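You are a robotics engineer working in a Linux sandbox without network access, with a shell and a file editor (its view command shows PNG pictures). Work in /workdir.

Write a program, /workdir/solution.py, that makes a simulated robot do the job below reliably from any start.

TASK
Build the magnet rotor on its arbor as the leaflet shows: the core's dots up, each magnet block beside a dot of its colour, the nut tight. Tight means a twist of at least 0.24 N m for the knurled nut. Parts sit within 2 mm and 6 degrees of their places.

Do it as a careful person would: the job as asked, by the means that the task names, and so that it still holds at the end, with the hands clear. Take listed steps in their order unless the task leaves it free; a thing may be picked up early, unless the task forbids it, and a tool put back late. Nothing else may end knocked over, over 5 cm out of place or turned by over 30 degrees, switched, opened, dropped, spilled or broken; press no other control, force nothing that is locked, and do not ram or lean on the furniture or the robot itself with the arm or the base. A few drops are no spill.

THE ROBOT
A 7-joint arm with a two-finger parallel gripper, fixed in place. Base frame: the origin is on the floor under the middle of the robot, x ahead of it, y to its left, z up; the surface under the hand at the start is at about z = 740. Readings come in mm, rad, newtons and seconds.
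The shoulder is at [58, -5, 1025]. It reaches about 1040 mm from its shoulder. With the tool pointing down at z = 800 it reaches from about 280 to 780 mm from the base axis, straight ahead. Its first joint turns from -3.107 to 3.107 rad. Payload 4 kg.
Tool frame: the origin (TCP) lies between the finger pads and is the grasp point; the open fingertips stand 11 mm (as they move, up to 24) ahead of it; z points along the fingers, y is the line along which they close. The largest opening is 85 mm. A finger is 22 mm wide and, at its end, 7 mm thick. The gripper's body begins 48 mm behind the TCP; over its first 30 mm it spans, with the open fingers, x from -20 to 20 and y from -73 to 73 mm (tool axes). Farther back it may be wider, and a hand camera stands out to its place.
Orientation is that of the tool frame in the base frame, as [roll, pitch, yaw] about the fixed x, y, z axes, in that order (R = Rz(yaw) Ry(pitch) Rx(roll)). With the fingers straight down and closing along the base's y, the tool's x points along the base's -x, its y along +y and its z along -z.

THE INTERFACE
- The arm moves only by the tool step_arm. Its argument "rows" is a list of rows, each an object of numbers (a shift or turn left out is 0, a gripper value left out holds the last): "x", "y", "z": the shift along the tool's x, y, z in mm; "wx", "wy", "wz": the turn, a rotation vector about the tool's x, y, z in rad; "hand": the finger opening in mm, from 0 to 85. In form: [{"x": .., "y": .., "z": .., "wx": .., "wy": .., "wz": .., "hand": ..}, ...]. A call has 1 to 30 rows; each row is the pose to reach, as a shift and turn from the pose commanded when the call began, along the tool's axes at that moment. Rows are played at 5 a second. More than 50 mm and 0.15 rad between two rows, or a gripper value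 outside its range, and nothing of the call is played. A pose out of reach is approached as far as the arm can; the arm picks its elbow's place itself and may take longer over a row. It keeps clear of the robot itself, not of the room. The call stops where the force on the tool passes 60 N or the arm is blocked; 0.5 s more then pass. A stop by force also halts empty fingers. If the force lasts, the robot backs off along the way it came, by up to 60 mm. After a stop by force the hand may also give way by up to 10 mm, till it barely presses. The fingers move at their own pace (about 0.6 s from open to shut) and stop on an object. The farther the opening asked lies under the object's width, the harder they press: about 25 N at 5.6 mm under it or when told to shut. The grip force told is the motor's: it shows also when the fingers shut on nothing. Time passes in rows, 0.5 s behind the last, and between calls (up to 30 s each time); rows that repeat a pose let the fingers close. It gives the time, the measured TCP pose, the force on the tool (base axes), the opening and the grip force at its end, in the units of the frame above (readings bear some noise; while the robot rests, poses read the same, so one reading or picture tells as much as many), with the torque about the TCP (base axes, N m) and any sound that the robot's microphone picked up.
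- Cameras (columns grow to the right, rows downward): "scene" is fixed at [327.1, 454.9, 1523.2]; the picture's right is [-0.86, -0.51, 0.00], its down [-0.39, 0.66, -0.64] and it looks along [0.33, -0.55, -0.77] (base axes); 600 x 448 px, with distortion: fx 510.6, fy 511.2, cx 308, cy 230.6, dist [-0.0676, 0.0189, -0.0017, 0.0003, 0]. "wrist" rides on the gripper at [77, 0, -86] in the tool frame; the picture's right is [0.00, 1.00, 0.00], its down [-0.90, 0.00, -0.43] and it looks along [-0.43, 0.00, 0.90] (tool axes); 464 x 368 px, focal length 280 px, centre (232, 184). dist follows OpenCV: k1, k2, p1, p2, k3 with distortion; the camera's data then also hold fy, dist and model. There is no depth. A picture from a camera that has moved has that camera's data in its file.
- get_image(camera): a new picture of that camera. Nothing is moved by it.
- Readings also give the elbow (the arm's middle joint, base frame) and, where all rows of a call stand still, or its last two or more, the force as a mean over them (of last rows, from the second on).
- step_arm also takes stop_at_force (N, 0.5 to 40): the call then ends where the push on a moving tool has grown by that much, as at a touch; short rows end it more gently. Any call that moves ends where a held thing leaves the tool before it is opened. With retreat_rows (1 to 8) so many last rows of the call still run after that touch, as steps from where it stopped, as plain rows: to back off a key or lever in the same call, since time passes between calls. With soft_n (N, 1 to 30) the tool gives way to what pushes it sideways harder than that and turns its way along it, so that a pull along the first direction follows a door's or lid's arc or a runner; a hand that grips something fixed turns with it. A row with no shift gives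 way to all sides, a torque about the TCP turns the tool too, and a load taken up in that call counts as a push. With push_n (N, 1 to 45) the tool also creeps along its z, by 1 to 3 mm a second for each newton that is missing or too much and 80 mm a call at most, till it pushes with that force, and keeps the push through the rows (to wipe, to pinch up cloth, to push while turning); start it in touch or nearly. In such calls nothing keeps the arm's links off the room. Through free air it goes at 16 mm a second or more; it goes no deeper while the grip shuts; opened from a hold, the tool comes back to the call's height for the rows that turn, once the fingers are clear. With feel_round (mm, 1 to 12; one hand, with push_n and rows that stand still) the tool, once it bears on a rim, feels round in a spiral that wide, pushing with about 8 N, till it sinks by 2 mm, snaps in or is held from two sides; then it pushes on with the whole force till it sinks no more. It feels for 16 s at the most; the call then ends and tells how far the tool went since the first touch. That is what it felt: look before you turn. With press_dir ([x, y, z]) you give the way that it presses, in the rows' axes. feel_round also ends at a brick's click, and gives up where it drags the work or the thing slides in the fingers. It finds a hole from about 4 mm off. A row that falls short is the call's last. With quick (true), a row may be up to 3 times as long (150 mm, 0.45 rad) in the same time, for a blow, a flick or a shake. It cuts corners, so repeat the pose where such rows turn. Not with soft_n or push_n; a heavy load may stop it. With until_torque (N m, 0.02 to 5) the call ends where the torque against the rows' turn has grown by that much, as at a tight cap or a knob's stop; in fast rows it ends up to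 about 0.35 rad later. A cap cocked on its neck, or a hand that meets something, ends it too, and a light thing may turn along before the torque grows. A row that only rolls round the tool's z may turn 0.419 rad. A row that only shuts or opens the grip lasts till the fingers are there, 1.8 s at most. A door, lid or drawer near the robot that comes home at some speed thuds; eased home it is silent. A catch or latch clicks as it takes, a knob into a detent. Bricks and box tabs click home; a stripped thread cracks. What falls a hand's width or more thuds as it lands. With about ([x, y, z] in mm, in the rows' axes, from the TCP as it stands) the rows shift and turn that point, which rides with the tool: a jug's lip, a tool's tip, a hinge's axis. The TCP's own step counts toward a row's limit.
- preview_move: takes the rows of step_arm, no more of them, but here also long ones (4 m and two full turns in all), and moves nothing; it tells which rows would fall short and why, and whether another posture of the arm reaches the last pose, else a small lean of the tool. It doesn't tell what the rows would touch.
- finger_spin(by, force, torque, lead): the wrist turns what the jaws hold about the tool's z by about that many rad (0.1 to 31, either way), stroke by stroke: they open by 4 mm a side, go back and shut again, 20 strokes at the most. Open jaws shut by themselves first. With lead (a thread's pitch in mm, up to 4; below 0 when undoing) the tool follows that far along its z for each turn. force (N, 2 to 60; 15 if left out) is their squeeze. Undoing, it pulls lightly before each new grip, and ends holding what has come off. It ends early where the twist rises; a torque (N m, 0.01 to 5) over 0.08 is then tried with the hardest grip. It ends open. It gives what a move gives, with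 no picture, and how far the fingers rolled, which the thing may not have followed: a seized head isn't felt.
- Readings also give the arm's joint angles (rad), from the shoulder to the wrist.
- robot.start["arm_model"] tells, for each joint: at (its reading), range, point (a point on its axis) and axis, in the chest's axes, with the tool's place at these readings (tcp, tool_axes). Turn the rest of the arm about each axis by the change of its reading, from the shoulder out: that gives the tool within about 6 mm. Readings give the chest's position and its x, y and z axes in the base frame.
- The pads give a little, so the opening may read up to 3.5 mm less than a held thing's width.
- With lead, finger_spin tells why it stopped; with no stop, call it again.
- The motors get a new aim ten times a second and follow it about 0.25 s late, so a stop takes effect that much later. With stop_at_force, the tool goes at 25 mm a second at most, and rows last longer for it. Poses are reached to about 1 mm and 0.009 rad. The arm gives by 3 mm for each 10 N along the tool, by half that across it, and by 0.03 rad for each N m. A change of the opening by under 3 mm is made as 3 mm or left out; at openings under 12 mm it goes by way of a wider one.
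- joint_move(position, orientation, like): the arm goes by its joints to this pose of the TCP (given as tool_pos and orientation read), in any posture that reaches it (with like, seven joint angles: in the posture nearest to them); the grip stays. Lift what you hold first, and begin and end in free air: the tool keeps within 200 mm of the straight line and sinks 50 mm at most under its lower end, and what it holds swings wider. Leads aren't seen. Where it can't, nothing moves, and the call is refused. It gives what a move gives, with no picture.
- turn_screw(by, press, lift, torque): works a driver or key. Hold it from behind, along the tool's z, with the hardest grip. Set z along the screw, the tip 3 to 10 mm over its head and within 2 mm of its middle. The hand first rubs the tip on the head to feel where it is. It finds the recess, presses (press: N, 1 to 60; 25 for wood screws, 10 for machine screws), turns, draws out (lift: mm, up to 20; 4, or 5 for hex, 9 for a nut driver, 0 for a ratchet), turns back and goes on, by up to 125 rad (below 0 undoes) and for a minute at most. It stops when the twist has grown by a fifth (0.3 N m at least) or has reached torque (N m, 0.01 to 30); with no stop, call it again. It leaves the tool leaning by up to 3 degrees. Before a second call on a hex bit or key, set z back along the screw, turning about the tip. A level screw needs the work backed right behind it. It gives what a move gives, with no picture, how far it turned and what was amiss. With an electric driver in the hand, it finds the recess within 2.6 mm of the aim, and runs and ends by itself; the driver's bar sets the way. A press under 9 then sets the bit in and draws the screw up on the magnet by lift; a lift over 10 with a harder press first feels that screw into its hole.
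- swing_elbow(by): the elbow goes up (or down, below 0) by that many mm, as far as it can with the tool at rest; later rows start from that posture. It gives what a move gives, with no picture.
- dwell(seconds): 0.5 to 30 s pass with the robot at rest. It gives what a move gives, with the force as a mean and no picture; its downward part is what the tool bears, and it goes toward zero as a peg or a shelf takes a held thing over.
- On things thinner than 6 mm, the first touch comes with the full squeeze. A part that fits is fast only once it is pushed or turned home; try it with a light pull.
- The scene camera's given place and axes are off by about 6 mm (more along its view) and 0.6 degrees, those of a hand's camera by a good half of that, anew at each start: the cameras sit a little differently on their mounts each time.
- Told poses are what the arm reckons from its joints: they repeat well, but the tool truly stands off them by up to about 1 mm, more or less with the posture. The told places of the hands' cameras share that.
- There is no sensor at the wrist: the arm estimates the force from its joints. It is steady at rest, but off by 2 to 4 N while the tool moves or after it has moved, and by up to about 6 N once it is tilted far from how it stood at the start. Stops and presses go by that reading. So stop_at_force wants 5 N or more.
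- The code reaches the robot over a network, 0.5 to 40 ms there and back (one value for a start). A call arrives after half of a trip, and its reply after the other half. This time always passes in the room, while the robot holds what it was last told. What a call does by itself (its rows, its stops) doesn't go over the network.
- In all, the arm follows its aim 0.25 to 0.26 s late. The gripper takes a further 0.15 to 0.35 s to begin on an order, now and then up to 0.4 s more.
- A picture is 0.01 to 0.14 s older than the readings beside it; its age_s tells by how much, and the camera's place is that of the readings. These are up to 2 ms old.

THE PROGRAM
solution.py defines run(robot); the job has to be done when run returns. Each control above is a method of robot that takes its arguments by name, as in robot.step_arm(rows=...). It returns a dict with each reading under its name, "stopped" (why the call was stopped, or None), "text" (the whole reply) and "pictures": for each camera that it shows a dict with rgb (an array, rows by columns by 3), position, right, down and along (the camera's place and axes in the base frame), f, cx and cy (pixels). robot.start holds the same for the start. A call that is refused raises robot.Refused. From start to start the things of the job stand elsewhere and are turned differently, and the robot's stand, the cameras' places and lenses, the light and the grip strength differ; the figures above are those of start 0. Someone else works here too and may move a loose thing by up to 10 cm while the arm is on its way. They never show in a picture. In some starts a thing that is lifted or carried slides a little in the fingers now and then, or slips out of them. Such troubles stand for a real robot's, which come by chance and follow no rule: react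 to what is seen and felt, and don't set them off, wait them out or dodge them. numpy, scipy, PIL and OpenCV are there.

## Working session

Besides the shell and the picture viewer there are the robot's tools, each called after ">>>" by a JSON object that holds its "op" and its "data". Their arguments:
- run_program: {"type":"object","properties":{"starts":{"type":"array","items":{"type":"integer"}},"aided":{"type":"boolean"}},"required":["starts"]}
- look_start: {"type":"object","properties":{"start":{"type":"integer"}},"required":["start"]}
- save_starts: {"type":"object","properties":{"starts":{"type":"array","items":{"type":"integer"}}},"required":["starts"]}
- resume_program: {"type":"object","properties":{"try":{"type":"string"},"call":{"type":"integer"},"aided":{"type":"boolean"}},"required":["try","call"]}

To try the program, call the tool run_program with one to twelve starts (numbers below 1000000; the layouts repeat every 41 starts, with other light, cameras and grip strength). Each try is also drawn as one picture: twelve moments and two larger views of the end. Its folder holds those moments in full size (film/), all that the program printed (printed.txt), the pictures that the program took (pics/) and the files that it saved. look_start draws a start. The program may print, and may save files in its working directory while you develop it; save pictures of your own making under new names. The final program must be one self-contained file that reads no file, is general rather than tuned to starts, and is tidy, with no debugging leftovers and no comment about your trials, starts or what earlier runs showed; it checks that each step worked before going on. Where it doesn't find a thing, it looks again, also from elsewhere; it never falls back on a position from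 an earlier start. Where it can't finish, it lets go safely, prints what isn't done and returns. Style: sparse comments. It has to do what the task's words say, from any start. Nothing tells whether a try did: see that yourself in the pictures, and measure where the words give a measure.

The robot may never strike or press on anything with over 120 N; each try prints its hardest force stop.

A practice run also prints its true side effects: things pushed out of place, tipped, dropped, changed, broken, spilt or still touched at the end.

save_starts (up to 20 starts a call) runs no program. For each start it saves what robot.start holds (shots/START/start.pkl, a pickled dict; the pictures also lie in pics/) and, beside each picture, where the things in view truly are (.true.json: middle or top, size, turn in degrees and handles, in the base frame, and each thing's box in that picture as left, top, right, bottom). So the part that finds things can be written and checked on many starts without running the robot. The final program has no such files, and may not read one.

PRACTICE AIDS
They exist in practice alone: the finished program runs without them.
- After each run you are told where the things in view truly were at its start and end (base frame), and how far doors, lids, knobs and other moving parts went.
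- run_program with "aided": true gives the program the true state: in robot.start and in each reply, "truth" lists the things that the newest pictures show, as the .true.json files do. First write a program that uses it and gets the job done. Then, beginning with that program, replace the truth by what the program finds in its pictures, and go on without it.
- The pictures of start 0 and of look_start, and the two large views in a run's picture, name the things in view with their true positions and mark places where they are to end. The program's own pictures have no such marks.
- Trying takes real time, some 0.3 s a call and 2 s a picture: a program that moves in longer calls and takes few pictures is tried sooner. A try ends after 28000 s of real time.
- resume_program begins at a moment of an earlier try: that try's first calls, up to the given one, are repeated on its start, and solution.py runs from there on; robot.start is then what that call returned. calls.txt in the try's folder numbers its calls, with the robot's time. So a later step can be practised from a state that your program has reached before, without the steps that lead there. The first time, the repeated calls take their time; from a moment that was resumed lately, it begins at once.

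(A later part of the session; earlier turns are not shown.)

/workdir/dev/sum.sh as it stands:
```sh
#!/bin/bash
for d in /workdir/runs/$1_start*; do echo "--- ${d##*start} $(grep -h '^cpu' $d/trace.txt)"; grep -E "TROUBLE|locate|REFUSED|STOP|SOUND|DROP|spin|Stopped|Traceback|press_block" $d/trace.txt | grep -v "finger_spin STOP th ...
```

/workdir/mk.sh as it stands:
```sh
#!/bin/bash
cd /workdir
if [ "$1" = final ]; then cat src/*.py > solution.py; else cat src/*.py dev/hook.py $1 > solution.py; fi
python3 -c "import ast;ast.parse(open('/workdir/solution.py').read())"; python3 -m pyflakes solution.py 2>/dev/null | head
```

```bash
cd /workdir && ./mk.sh && wc -l solution.py && cat src/i_job.py
```

```text
2115 solution.py


# ---------------------------------------------------------------- the job

STEPS = ([('ring', SHOULDER + 4), ('core', CORE_TOP - 15)] + [('red', CORE_TOP - 15)] * 4
         + [('blue', CORE_TOP - 15)] * 4 + [('ring', CORE_TOP + 4), ('nut', CORE_TOP + 14)])


class Job:
    def __init__(self, robot):
        self.start, self.arm, self.eye, self.bench = robot.start, Arm(robot), Eye(), Bench(robot.start)
        self.steps, self.scene_shift, self.doubted = list(STEPS), np.zeros(3), []
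        self.held = self.grip = self.width = self.goals = self.seat = None
        self.nut_on_stud = False

    # -- moving and looking

    def load(self):
        return apply(self.grip, np.r_[hull_of(self.held), hull_of(self.held) * [0.4, 0.4, 1]]) if self.held else ()

    def check_hold(self):
        if self.held and abs(self.arm.gap - self.width) > 3.5:
            kind, self.held = self.held, None
            self.bench.lose(kind, apply(self.arm.tool, self.grip[:3, 3]))
            raise Trouble(f'the {NAMES[kind]} left the fingers')

    def go(self, make_frames, hand=None):
        for _ in range(2):
            arrived = self.arm.play(make_frames(), hand)
            self.check_hold()
            if arrived:
                return
            if self.arm.stopped:
                break
        raise Trouble(f'the arm did not get there ({self.arm.stopped or "out of reach"})')

    def move(self, target, stride=30):
        self.go(lambda: straight(self.arm.aim, target, stride))

    def travel(self, target, hand=None):
        arm = self.arm
        self.go(lambda: self.bench.route(arm.aim, target, arm.roll, max(arm.gap, hand or 0), self.load()), hand)

    def rise(self, height):
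        """Draws the hand straight up till its fingertips and load are this far above the table."""
        points = np.r_[np.reshape(self.load(), (-1, 3)), corners((-11, 11), [0], [fingertip(self.arm.gap)])]
        lack = self.bench.table + height - apply(self.arm.aim, points)[:, 2].min()
        if lack > 2:
            self.move(self.bench.reach.leant(shifted(self.arm.aim, Z * lack)), 10)

    def look(self):
        picture = self.arm.call('get_image', camera='wrist')['pictures']['wrist']
        view = self.eye.view(picture, self.arm.tool, self.arm.gap)
        return view.without([apply(view.tool, self.load())]) if self.held else view

    def look_at(self, point, distance, yaw=None, hand=85):
        yaw = yaw_of(self.arm.aim) if yaw is None else yaw
        self.travel(self.bench.lookout(point, distance, hand or self.arm.gap, yaw), hand)
        return self.look()

    def scene(self):
        view = View(self.arm.call('get_image', camera='scene')['pictures']['scene'])
        view.pose = shifted(view.pose, self.scene_shift)
        return view

    # -- finding the arbor and the parts

    def stand_ready(self, bearing):
        """Brings the arm, high above the table, into its elbow-up posture with the wrist unwound."""
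        level = self.bench.table + 390
        self.move(shifted(self.arm.aim, Z * max(level - self.arm.aim[2, 3], 2)))
        place = [*(self.bench.reach.shoulder + 430 * spokes(bearing))[:2], level]
        self.arm.work('joint_move', position=[float(v) for v in place], orientation=[np.pi, 0.0, bearing],
                      like=[bearing, 0.4, 0.0, 1.2, 0.0, 1.5, 0.0])

    def overviews(self, first):
        yield first
        for bearing in 0.0, -0.7, 0.7, -1.4, 1.4:
            self.stand_ready(bearing)
            yield self.scene()
            yield self.look()

    def find_arbor(self):
        """Gives the rough pose of the arbor's plate as the hand's camera sees it."""
        bench, scene = self.bench, View(self.start['pictures']['scene'])
        for view in self.overviews(scene):
            for spot in spot_plates(view, bench.table)[:3]:
                leaflet, score = spot_leaflet(scene, spot.pose[:3, 3])
                bench.leaflet = leaflet if score > 0.6 else None
                with suppress(Trouble):
                    self.stand_ready(bench.reach.bearing(spot.pose[:3, 3]))
                    found = spot_plates(self.look_at(spot.pose[:3, 3], 230), bench.table)
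                    if found and found[0].score > 0.6:
                        if view.tool is None and apart(found[0].pose, spot.pose) < 50:
                            self.scene_shift = found[0].pose[:3, 3] - spot.pose[:3, 3]
                        return found[0].pose
        raise Trouble('the arbor was not found')

    def measure_arbor(self):
        """Measures the arbor, and with it the camera's place on the hand; gives the views taken."""
        bench, eye, views = self.bench, self.eye, []
        for extra in 0, 25, 50:
            centre, ahead = bench.plate[:3, 3], bench.reach.bearing(bench.plate[:3, 3])
            views = [self.look_at(centre + aside * spokes(ahead + turn + np.pi / 2), distance + extra, ahead + turn)
                     for turn, distance, aside in ((-2.1, 220, 0), (-0.9, 150, 30), (0.6, 150, -30), (2.1, 220, 0))]
            mount, plate, shares = calibrate(views, self.arm.gap, bench.plate)
            if np.median(shares) > 0.6:
                eye.mount = mount
                for view in views:
                    view.pose = view.tool @ mount
                bench.plate = upright(plate[:3, 3], key_direction(views, plate))
                return views
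        raise Trouble('the arbor could not be measured')

    def survey(self):
        bench, arm, eye = self.bench, self.arm, self.eye
        eye.mount = rough_mount(eye.view(self.start['pictures']['wrist'], arm.tool, arm.gap), arm.gap)
        bench.plate = self.find_arbor()
        if bench.leaflet is not None:
            bench.leaflet = shifted(bench.leaflet, self.scene_shift)
        views = self.measure_arbor()
        if bench.leaflet is not None:
            guess = upright([*bench.leaflet[:2, 3], bench.table], yaw_of(bench.leaflet))
            bench.leaflet = fit_all(views, guess, leaflet_outline, [12, 12, 0, 0, 0, 0.04], (16, 10, 6, 3, 2))[0]
        for view in views:
            bench.note(view)
        bench.note_scene(self.scene())
        blocks = [hint.point for hint in bench.hints if hint.kind in COLOURS]
        for turn in 0, 1.2, -1.2:
            if blocks and len(bench.pockets) < 8:
                centre = np.r_[np.median(blocks, 0)[:2], bench.table]
                view = self.look_at(centre, 120 + 20 * abs(turn), bench.reach.bearing(centre) + turn)
                bench.note_tray(view)
                bench.note(view)
        for kind in RADIUS:
            self.search(kind)

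    def lacks(self, kind):
        return len(self.bench.parts(kind)) < sum(step[0] == kind for step in self.steps)

    def inspect(self, kind, point):
        """Looks at a place from four sides for a part that may lie in any way."""
        ahead = self.bench.reach.bearing(point)
        turns = np.array([-2, -0.7, 0.7, 2]) * (1 if self.arm.roll < 0 else -1)
        views = [self.look_at(point, 110 if kind in COLOURS else 135, ahead + turn) for turn in turns]
        frame = self.bench.locate(views, kind, point)
        if frame is not None:
            self.bench.add(Thing(kind, frame))
            return
        for view in views:
            self.bench.note(view)

    def follow_hints(self, kind):
        bench = self.bench
        for _ in range(6):
            hint = bench.take_hint(kind) if self.lacks(kind) else None
            if hint is None:
                return
            with suppress(Trouble):
                if hint.doubt == ROUGH:
                    bench.note(self.look_at(hint.point, 190))
                    bench.suspect(kind, hint.point, UNSEEN)
                else:
                    self.inspect(kind, hint.point)

    def search(self, kind):
        """Looks, ever more widely, till all loose parts of this kind are known."""
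        bench = self.bench
        self.follow_hints(kind)
        if self.lacks(kind):
            bench.note_scene(self.scene())
            self.follow_hints(kind)
        for point in bench.plate[:3, 3] + np.r_[170 * spokes(around(5)), 360 * spokes(around(9))]:
            if self.lacks(kind):
                with suppress(Trouble):
                    bench.note(self.look_at(point, 230, bench.reach.bearing(point)))
                self.follow_hints(kind)

    # -- picking up and laying down

    def choose(self, kind):
        """The plan for the next part to take; one that has gone astray comes first."""
        bench = self.bench
        self.search(kind)
        things = sorted(bench.parts(kind), key=lambda thing: (
            bench.pocket_of(thing.pose) is not None, bench.on_table(thing), apart(thing.pose, bench.plate)))
        for thing in things:
            plan = plan_grasp(bench, thing, self.goals)
            if plan:
                return plan
        for thing in things:
            bench.forget(thing, FINE)
        raise Missing(f'the fingers cannot get at the {NAMES[kind]}' if things else f'no {NAMES[kind]} was found')

    def is_unmoved(self, thing, frame):
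        """Takes a new measurement of a thing; one that was twice missed here and found again is trusted."""
        if frame is None:
            misses = sum(norm((thing.pose - place)[:3, 3]) < 10 for place in self.doubted)
            if misses < 2:
                self.doubted.append(thing.pose)
                self.bench.forget(thing, FINE if misses else ROUGH)
            return misses >= 2
        step, thing.pose = offset(thing.pose, frame), frame
        return norm(step[:3]) < 4 and norm(step[3:]) < 0.2

    def take(self, plan):
        """Carries out a plan; False, with the hand empty, if the part is not as it was seen."""
        bench, arm, thing, way = self.bench, self.arm, plan.thing, plan.way
        kind, grip, opening = thing.kind, inv(plan.grasp) @ thing.pose, opening_for(thing.kind, plan.width)
        back = max(30, bench.table + TRAVEL_HEIGHT + 27 - plan.grasp[2, 3]) if stands(thing.pose) else 36
        self.travel(bench.reach.leant(shifted(plan.grasp, way * back)), opening)
        if not self.is_unmoved(thing, bench.remeasure(self.look(), thing)):
            return False
        grasp = thing.pose @ inv(grip)
        near = shifted(grasp, way * (32 if kind == 'core' else 24))
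        self.move(near)
        if arm.feel(grasp, 5, 9) > (1.5 if plan.stage == DIRECT else 3):
            bench.forget(thing, FINE)
        elif self.is_unmoved(thing, bench.confirm(self.look(), thing)):
            arm.set_hand(0)
            if abs(arm.gap - plan.width) < 4:
                bench.things.remove(thing)
                self.held, self.grip, self.width = kind, inv(arm.tool) @ thing.pose, arm.gap
                self.grip[1, 3] = 0
                if kind in COLOURS:
                    self.grip[:3, :3] = grip[:3, :3]
                self.move(shifted(arm.aim, Z * 4 + way * (12 if way[2] > 0.6 else 36)), 5)
                if apart(arm.aim, bench.plate) < 35 and thing.pose[2, 3] > bench.table + SHOULDER:
                    self.rise(STUD_TOP + 8)
                return True
            arm.set_hand(opening)
            bench.forget(thing, FINE)
        self.move(shifted(near, way * 10), 10)
        return False

    def release(self, opening):
        self.arm.set_hand(opening)
        self.held = None

    def lay_down(self):
        """Puts the held part on a free place from which it can be taken better."""
        bench, arm, kind = self.bench, self.arm, self.held
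        frame = plan_rest(bench, kind, self.grip, self.width, arm.tool[:3, 3], self.goals)
        tool = frame @ inv(self.grip)
        self.travel(shifted(tool, Z * 16))
        for _ in range(2):
            height = arm.feel(shifted(tool, -Z * 24), 1.5, 6) - 24
            self.check_hold()
            if height < 5:
                break
        if height < -23:
            raise Trouble(f'the {NAMES[kind]} did not meet the table')
        self.release(opening_for(kind, self.width))
        bench.add(Thing(kind, frame))
        self.rise(max(TRAVEL_HEIGHT, 2 * (frame[2, 3] - bench.table) + 8))

    def fetch(self, kind):
        for _ in range(9):
            plan = self.choose(kind)
            if self.take(plan):
                if plan.stage == DIRECT:
                    return
                self.lay_down()
        raise Trouble(f'the {NAMES[kind]} cannot be brought to the arbor')

    def let_go(self):
        """Leaves the hand empty and above the things."""
        if not self.held and self.arm.squeeze > 3:
            self.arm.set_hand(self.arm.gap + 14)
        near_arbor = self.bench.plate is not None and apart(self.arm.tool, self.bench.plate) < 70
        self.rise(STUD_TOP + 12 if near_arbor else TRAVEL_HEIGHT)
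        if self.held:
            self.lay_down()

    # -- putting the parts in

    def best_goal(self):
        tools, gap = self.goals @ inv(self.grip), opening_for(self.held, self.width)
        cost = self.bench.strain_along(tools, np.outer((0, 40), Z), gap, self.bench.solids(arbor=False))
        return self.goals[cost.argmin()]

    def measure_grip(self, view):
        """The held part's pose in the hand; a small change is as likely an error of the picture."""
        seen = measure_held(view, self.held, self.grip)
        if seen is None:
            return self.grip
        step = offset(self.grip, seen)
        return nudged(self.grip, step / 2) if self.held in COLOURS and norm(step[:3]) < 0.8 else seen

    def slide_on(self):
        """Lowers the held ring or core over the shaft and its key."""
        kind, arm, goal = self.held, self.arm, self.goals[0]
        over = self.bench.table + STUD_TOP + HEIGHT[kind] / 2 - goal[2, 3]
        self.travel(shifted(goal @ inv(self.grip), Z * (over + 12)))
        for twist in 0, 0.035, -0.035, 0.07, -0.07:
            self.grip = self.measure_grip(self.look())
            seat = goal @ upright((0, 0, 0), twist) @ inv(self.grip)
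            self.move(shifted(seat, Z * (over + 4)))
            left = arm.feel(shifted(seat, -Z * 4), 3, 11) - 4
            self.check_hold()
            if left < 2.2:
                self.release(opening_for(kind, self.width))
                self.seat = goal
                return
            self.move(shifted(seat, Z * (over + 12)), 6)
        raise Trouble(f'the {NAMES[kind]} does not go over the key')

    def measure_core(self, view):
        """Follows the core, which has a little play on its key."""
        bench = self.bench
        view = view.without([apply(bench.plate, cylinder(7.5, CORE_TOP, STUD_TOP))], 1)
        core, share = fit(view, bench.core, lambda eye: core_face(eye, bench.filled),
                          [0.5, 0.5, 0.05, 0, 0, 0.03], (3, 2, 1.5, 1.5))
        if share > 0.5:
            bench.core = nudged(bench.core, offset(bench.core, core) * [0.35, 0.35, 0, 0, 0, 1])

    def insert_block(self):
        kind, arm, bench, goal = self.held, self.arm, self.bench, self.best_goal()
        within = inv(bench.core) @ goal
        entry = shifted(goal @ inv(self.grip), Z * HEIGHT[kind])
        over = shifted(entry, Z * 38 - 6 * entry[:3, 0] - (goal - bench.core)[:3, 3])
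        for _ in range(3):
            self.travel(over)
            view = self.look()
            grip = self.measure_grip(view)
            self.measure_core(view)
            goal = bench.core @ within
            entry = goal @ inv(self.grip)
            entry = shifted(entry, apply(goal, BLOCK[2] * Z) - apply(entry @ grip, -BLOCK[2] * Z))
            self.go(lambda: straight(arm.aim, shifted(entry, Z * 26), 15)
                    + straight(shifted(entry, Z * 26), shifted(entry, Z * 4), 6))
            depth = 17 - arm.feel(shifted(entry, -Z * 17), 2, 9)
            self.check_hold()
            if depth < 7:
                arm.work('step_arm', rows=[{}] * 3, push_n=9, feel_round=3)
                self.check_hold()
                depth = entry[2, 3] - arm.tool[2, 3]
            if depth > 7:
                self.release(self.width + 8)
                self.seat = goal
                return
            self.rise(STUD_TOP + 8)
        raise Trouble(f'the {NAMES[kind]} does not go into its slot')

    def press_block(self, level):
        """Pushes the block that was put in last down to the core's face with the shut fingertips."""
        top = apply(self.seat, Z * (BLOCK[2] + fingertip(0)))
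        yaws = yaw_of(self.seat) + around(2)
        tool = tool_pose(top, yaws[np.abs(wrap(yaws - self.bench.reach.bearing(top))).argmin()])
        self.travel(shifted(tool, Z * (level + 25)), 0)
        self.arm.feel(shifted(tool, -Z * 3), 2, 14)
        self.rise(STUD_TOP + 12)
        self.arm.set_hand(30)

    def spin(self, angle, torque):
        """Turns the nut between the fingers; True if it bore the torque, or at least a tight nut's."""
        self.arm.work('finger_spin', by=angle, force=25, torque=torque, lead=float(np.sign(angle) * NUT_PITCH))
        if self.arm.gap < WIDTH['nut'] - 8:
            raise Trouble('the fingers lost the nut')
        slipped = re.search(r'at about (\d+\.\d+) N m', self.arm.stopped or '')
        return float(slipped[1]) > TIGHT if slipped else 'torque' in (self.arm.stopped or '')

    def start_nut(self):
        arm, goal = self.arm, self.best_goal()
        over = self.bench.table + STUD_TOP + HEIGHT['nut'] / 2 - goal[2, 3]
        self.travel(shifted(goal @ inv(self.grip), Z * (over + 14)))
        self.grip = self.measure_grip(self.look())
        seat = tool_pose((0, 0, 0), yaw_of(arm.aim))
        seat = shifted(seat, goal[:3, 3] - apply(seat, self.grip[:3, 3]))
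        self.move(shifted(seat, Z * (over + 4)))
        arm.feel(seat, 1.5, 7)
        self.check_hold()
        self.held, self.nut_on_stud = None, True
        self.spin(6, PROOF_TORQUE)

    def turn_nut(self, angle, torque):
        """Sets the open fingers round the nut on the stud, clear of the end ring, and spins it."""
        arm, opening = self.arm, opening_for('nut', WIDTH['nut'])
        place = self.bench.on_arbor(CORE_TOP + HEIGHT['ring'] + 4.5 + fingertip(WIDTH['nut']))[:3, 3]
        if arm.tool[2, 3] > place[2] + 20:
            self.travel(tool_pose(place + Z * 25, self.bench.reach.bearing(place)), opening)
        elif arm.gap < opening - 5:
            arm.set_hand(opening)
        self.move(tool_pose(place, yaw_of(arm.aim)), 6)
        return self.spin(angle, torque)

    def tighten_nut(self):
        if self.seat is not None:  # The nut got tight above its seat.
            self.seat = None
            self.turn_nut(-10, 2 * FULL_TORQUE)
        for _ in range(7):
            # A weak grip slips short of the full torque; the nut then has to bear the proof again.
            if self.turn_nut(25, PROOF_TORQUE) and (self.turn_nut(4, FULL_TORQUE) or self.turn_nut(2, PROOF_TORQUE)):
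                self.seat = self.goals[0]
                return
        raise Trouble('the nut does not get tight')

    # -- checking

    def look_at_rotor(self, turn):
        self.rise(STUD_TOP + 12)
        yaw = yaw_of(self.arm.aim) - turn * np.sign(self.arm.roll)
        view = self.look_at(self.bench.on_arbor(CORE_TOP)[:3, 3] - 12 * spokes(yaw), 85, yaw, None)
        return view.without([apply(self.bench.plate, cylinder(7, CORE_TOP + 20, STUD_TOP))], 1)

    def block_is_in(self, view, kind):
        bench = self.bench
        self.measure_core(view)
        for slot in bench.open_slots(kind):
            level = block_level(view, bench.core, slot)
            if level is not None and level < 1.8:
                bench.filled.add(slot)
                return True
            if level is not None and self.seat is not None and apart(self.seat, slot_pose(bench.core, slot)) < 5:
                self.press_block(level)
                self.seat = None
        return False

    def part_is_in(self, view, kind, height, second_look):
        bench = self.bench
        frame = measure_on_shaft(view, kind, bench.plate, height)
        if frame is None and second_look:
            frame = self.seat
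        if kind == 'nut':
            self.nut_on_stud = frame is not None
        if frame is None:
            return False
        if abs(frame[2, 3] - bench.table - height) > 3 or (kind == 'nut' and self.seat is None):
            if second_look and kind != 'nut':
                bench.add(Thing(kind, turn_to_keyway(view, kind, frame)))
            return False
        bench.built = height + HEIGHT[kind] / 2
        if kind == 'core':
            bench.core = upright(self.goals[0][:3, 3], yaw_of(frame))
        return True

    def is_in(self, kind, height):
        """Looks, from two sides if need be, whether the rotor has got this part."""
        for second_look in False, True:
            view = self.look_at_rotor(1.0 * second_look)
            if self.block_is_in(view, kind) if kind in COLOURS else self.part_is_in(view, kind, height, second_look):
                return True
        return False

    # -- the steps

    def put_in(self, kind, height):
        bench = self.bench
        if not self.nut_on_stud:
            self.seat = None
            if kind in COLOURS:
                self.goals = np.array([slot_pose(bench.core, slot) @ upright((0, 0, 0), turn)
                                       for slot in bench.open_slots(kind) for turn in around(2)])
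            else:
                self.goals = poses_near(bench.on_arbor(height), yaws=around(12 if kind == 'nut' else 1))
            self.fetch(kind)
            {'ring': self.slide_on, 'core': self.slide_on, 'nut': self.start_nut}.get(kind, self.insert_block)()
        if kind == 'nut':
            self.tighten_nut()

    def build(self, kind, height):
        troubles, to_check = [], False
        while len(troubles) < 16 and sum(isinstance(trouble, Missing) for trouble in troubles) < 2:
            try:
                self.let_go()
                if to_check:
                    if self.is_in(kind, height):
                        return
                    to_check = False
                    raise Trouble(f'the {NAMES[kind]} does not sit in its place')
                try:
                    self.put_in(kind, height)
                finally:
                    # A part that got away over the arbor may have dropped into its place.
                    to_check = apart(self.arm.tool, self.bench.plate) < 80 and not self.held
            except Trouble as trouble:
                troubles.append(trouble)
        raise troubles[-1]

    def withdraw(self):
        with suppress(Trouble):
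            self.let_go()
        with suppress(Trouble):
            if self.held:
                self.arm.feel(shifted(self.arm.aim, Z * (self.bench.table - self.arm.aim[2, 3])), 3, 6)
                self.release(self.width + 12)
            self.rise(STUD_TOP + 100)


def run(robot):
    job = Job(robot)
    try:
        job.survey()
        while job.steps:
            job.build(*job.steps[0])
            job.steps.pop(0)
        print('The rotor is built and its nut is tight.')
    except Trouble as trouble:
        print(f'Stopped: {trouble}. Not done: {", ".join(NAMES[kind] for kind, _ in job.steps)}.')
    finally:
        job.withdraw()
```

>>> {"op": "run_program", "data": {"starts": [33,34,35,36,39], "aided": true}}

```text
start 33: the program ran to its end; ended at 564 s after 235 calls; force stops 0; side effects: none; picture: runs/019_start33/film.png
truly, at the start (base frame, mm): rotor core middle [793.0, -69.0, 755.0], turned -57.0 degrees; end ring middle [570.0, 28.0, 744.0], turned -57.0 degrees; end ring middle [584.0, 200.0, 744.0], turned -106.0 degrees; magnet block middle [655.0, 317.0, 759.0], turned 0.0 degrees; magnet block middle [705.0, 317.0, 759.0], turned 0.0 degrees; magnet block middle [655.0, 272.0, 759.0], turned 0.0 degrees; magnet block middle [705.0, 272.0, 759.0], turned 0.0 degrees; magnet block middle [655.0, 227.0, 759.0], turned 0.0 degrees; magnet block middle [705.0, 227.0, 759.0], turned 0.0 degrees; magnet block middle [655.0, 182.0, 759.0], turned 0.0 degrees; magnet block middle [705.0, 182.0, 759.0], turned 0.0 degrees; knurled nut middle [814.0, -186.0, 746.0], turned -53.0 degrees
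truly, at the end (base frame, mm): rotor core middle [690.0, 50.0, 803.0], turned -180.0 degrees; end ring middle [690.0, 50.0, 784.0], turned -178.0 degrees; end ring middle [690.0, 50.0, 822.0], turned -178.0 degrees; knurled nut middle [690.0, 50.0, 832.0], turned -65.0 degrees; leaflet middle [1008.0, 159.0, 873.0], turned -87.0 degrees
The rotor is built and its nut is tight.
cpu 11 calls 236 pics 60

start 34: the program ran to its end; ended at 572 s after 239 calls; force stops 0; side effects: none; picture: runs/019_start34/film.png
truly, at the start (base frame, mm): rotor core middle [711.0, -129.0, 755.0], turned 43.0 degrees; end ring middle [763.0, -327.0, 744.0], turned 47.0 degrees; end ring middle [530.0, -71.0, 744.0], turned -1.0 degrees; magnet block middle [655.0, 268.0, 759.0], turned 0.0 degrees; magnet block middle [705.0, 268.0, 759.0], turned 0.0 degrees; magnet block middle [655.0, 223.0, 759.0], turned 0.0 degrees; magnet block middle [705.0, 223.0, 759.0], turned 0.0 degrees; magnet block middle [655.0, 178.0, 759.0], turned 0.0 degrees; magnet block middle [705.0, 178.0, 759.0], turned 0.0 degrees; magnet block middle [655.0, 133.0, 759.0], turned 0.0 degrees; magnet block middle [705.0, 133.0, 759.0], turned 0.0 degrees; knurled nut middle [788.0, -219.0, 746.0], turned -102.0 degrees
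truly, at the end (base frame, mm): rotor core middle [690.0, 0.0, 803.0], turned 179.0 degrees; end ring middle [690.0, 0.0, 822.0], turned 180.0 degrees; end ring middle [690.0, 0.0, 784.0], turned 179.0 degrees; knurled nut middle [690.0, 0.0, 832.0], turned 83.0 degrees; leaflet middle [909.0, 94.0, 873.0], turned -77.0 degrees
The rotor is built and its nut is tight.
cpu 12 calls 240 pics 62

start 35: the program ran to its end; ended at 530 s after 217 calls; force stops 0; side effects: none; picture: runs/019_start35/film.png
truly, at the start (base frame, mm): rotor core middle [676.0, -287.0, 755.0], turned 66.0 degrees; end ring middle [507.0, -335.0, 744.0], turned -98.0 degrees; end ring middle [563.0, -21.0, 744.0], turned 75.0 degrees; magnet block middle [655.0, 168.0, 759.0], turned 0.0 degrees; magnet block middle [705.0, 168.0, 759.0], turned 0.0 degrees; magnet block middle [655.0, 123.0, 759.0], turned 0.0 degrees; magnet block middle [705.0, 123.0, 759.0], turned 0.0 degrees; magnet block middle [655.0, 78.0, 759.0], turned 0.0 degrees; magnet block middle [705.0, 78.0, 759.0], turned 0.0 degrees; magnet block middle [655.0, 33.0, 759.0], turned 0.0 degrees; magnet block middle [705.0, 33.0, 759.0], turned 0.0 degrees; knurled nut middle [809.0, -294.0, 746.0], turned 50.0 degrees
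truly, at the end (base frame, mm): rotor core middle [690.0, -100.0, 803.0], turned 180.0 degrees; end ring middle [690.0, -100.0, 822.0], turned -180.0 degrees; end ring middle [690.0, -100.0, 784.0], turned -178.0 degrees; knurled nut middle [690.0, -100.0, 832.0], turned -144.0 degrees; leaflet middle [980.0, -16.0, 873.0], turned -80.0 degrees
The rotor is built and its nut is tight.
cpu 10 calls 218 pics 57

start 36: the program ran to its end; ended at 582 s after 233 calls; force stops 0; side effects: none; picture: runs/019_start36/film.png
truly, at the start (base frame, mm): rotor core middle [812.0, -129.0, 755.0], turned -52.0 degrees; end ring middle [681.0, -375.0, 744.0], turned 2.0 degrees; end ring middle [502.0, -219.0, 744.0], turned -164.0 degrees; magnet block middle [655.0, 267.0, 759.0], turned 0.0 degrees; magnet block middle [705.0, 267.0, 759.0], turned 0.0 degrees; magnet block middle [655.0, 222.0, 759.0], turned 0.0 degrees; magnet block middle [705.0, 222.0, 759.0], turned 0.0 degrees; magnet block middle [655.0, 177.0, 759.0], turned 0.0 degrees; magnet block middle [705.0, 177.0, 759.0], turned 0.0 degrees; magnet block middle [655.0, 132.0, 759.0], turned 0.0 degrees; magnet block middle [705.0, 132.0, 759.0], turned 0.0 degrees; knurled nut middle [692.0, -131.0, 746.0], turned 19.0 degrees
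truly, at the end (base frame, mm): rotor core middle [690.0, 0.0, 803.0], turned 180.0 degrees; end ring middle [690.0, 0.0, 822.0], turned 178.0 degrees; end ring middle [690.0, 0.0, 784.0], turned 180.0 degrees; knurled nut middle [690.0, 0.0, 832.0], turned 38.0 degrees; leaflet middle [990.0, 62.0, 873.0], turned -87.0 degrees
The rotor is built and its nut is tight.
cpu 11 calls 234 pics 60

start 39: the program ran to its end; ended at 580 s after 238 calls; force stops 0; side effects: none; picture: runs/019_start39/film.png
truly, at the start (base frame, mm): rotor core middle [805.0, 21.0, 755.0], turned -97.0 degrees; end ring middle [827.0, 166.0, 744.0], turned -86.0 degrees; end ring middle [679.0, -104.0, 744.0], turned 69.0 degrees; magnet block middle [655.0, 317.0, 759.0], turned 0.0 degrees; magnet block middle [705.0, 317.0, 759.0], turned 0.0 degrees; magnet block middle [655.0, 272.0, 759.0], turned 0.0 degrees; magnet block middle [705.0, 272.0, 759.0], turned 0.0 degrees; magnet block middle [655.0, 227.0, 759.0], turned 0.0 degrees; magnet block middle [705.0, 227.0, 759.0], turned 0.0 degrees; magnet block middle [655.0, 182.0, 759.0], turned 0.0 degrees; magnet block middle [705.0, 182.0, 759.0], turned 0.0 degrees; knurled nut middle [752.0, -76.0, 746.0], turned 169.0 degrees
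truly, at the end (base frame, mm): rotor core middle [690.0, 50.0, 803.0], turned -179.0 degrees; end ring middle [690.0, 50.0, 822.0], turned 179.0 degrees; end ring middle [690.0, 50.0, 784.0], turned -179.0 degrees; knurled nut middle [690.0, 50.0, 832.0], turned -168.0 degrees; leaflet middle [981.0, 15.0, 873.0], turned -92.0 degrees
The rotor is built and its nut is tight.
cpu 12 calls 239 pics 63
```

```bash
cd /workdir && dev/sum.sh 019
```

```text
--- 33 cpu 11 calls 236 pics 60
 #158 felt round [697.5, 69.8, 842.2] 13.9
== #162 242s press_block 2.00
 #227 523s spin 25 0.29 -> True
 #231 559s spin 2 0.29 -> True
--- 34 cpu 12 calls 240 pics 62
 #23 SLIP [590.8, -44.1, 799.7] 0.0
 #144 felt round [668.5, 9.2, 842.6] 14.1
 #233 554s spin 25 0.29 -> True
 #235 567s spin 4 0.45 -> True
--- 35 cpu 10 calls 218 pics 57
 #72 felt round [669.2, -108.2, 841.9] 14.0
 #118 felt round [710.4, -108.5, 841.9] 14.0
 #211 513s spin 25 0.29 -> True
 #213 526s spin 4 0.45 -> True
--- 36 cpu 11 calls 234 pics 60
 #128 felt round [709.8, -9.1, 842.3] 14.0
 #225 532s spin 25 0.29 -> True
 #229 577s spin 2 0.29 -> True
--- 39 cpu 12 calls 239 pics 63
 #230 524s spin 25 0.29 -> True
 #234 574s spin 2 0.29 -> True
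```

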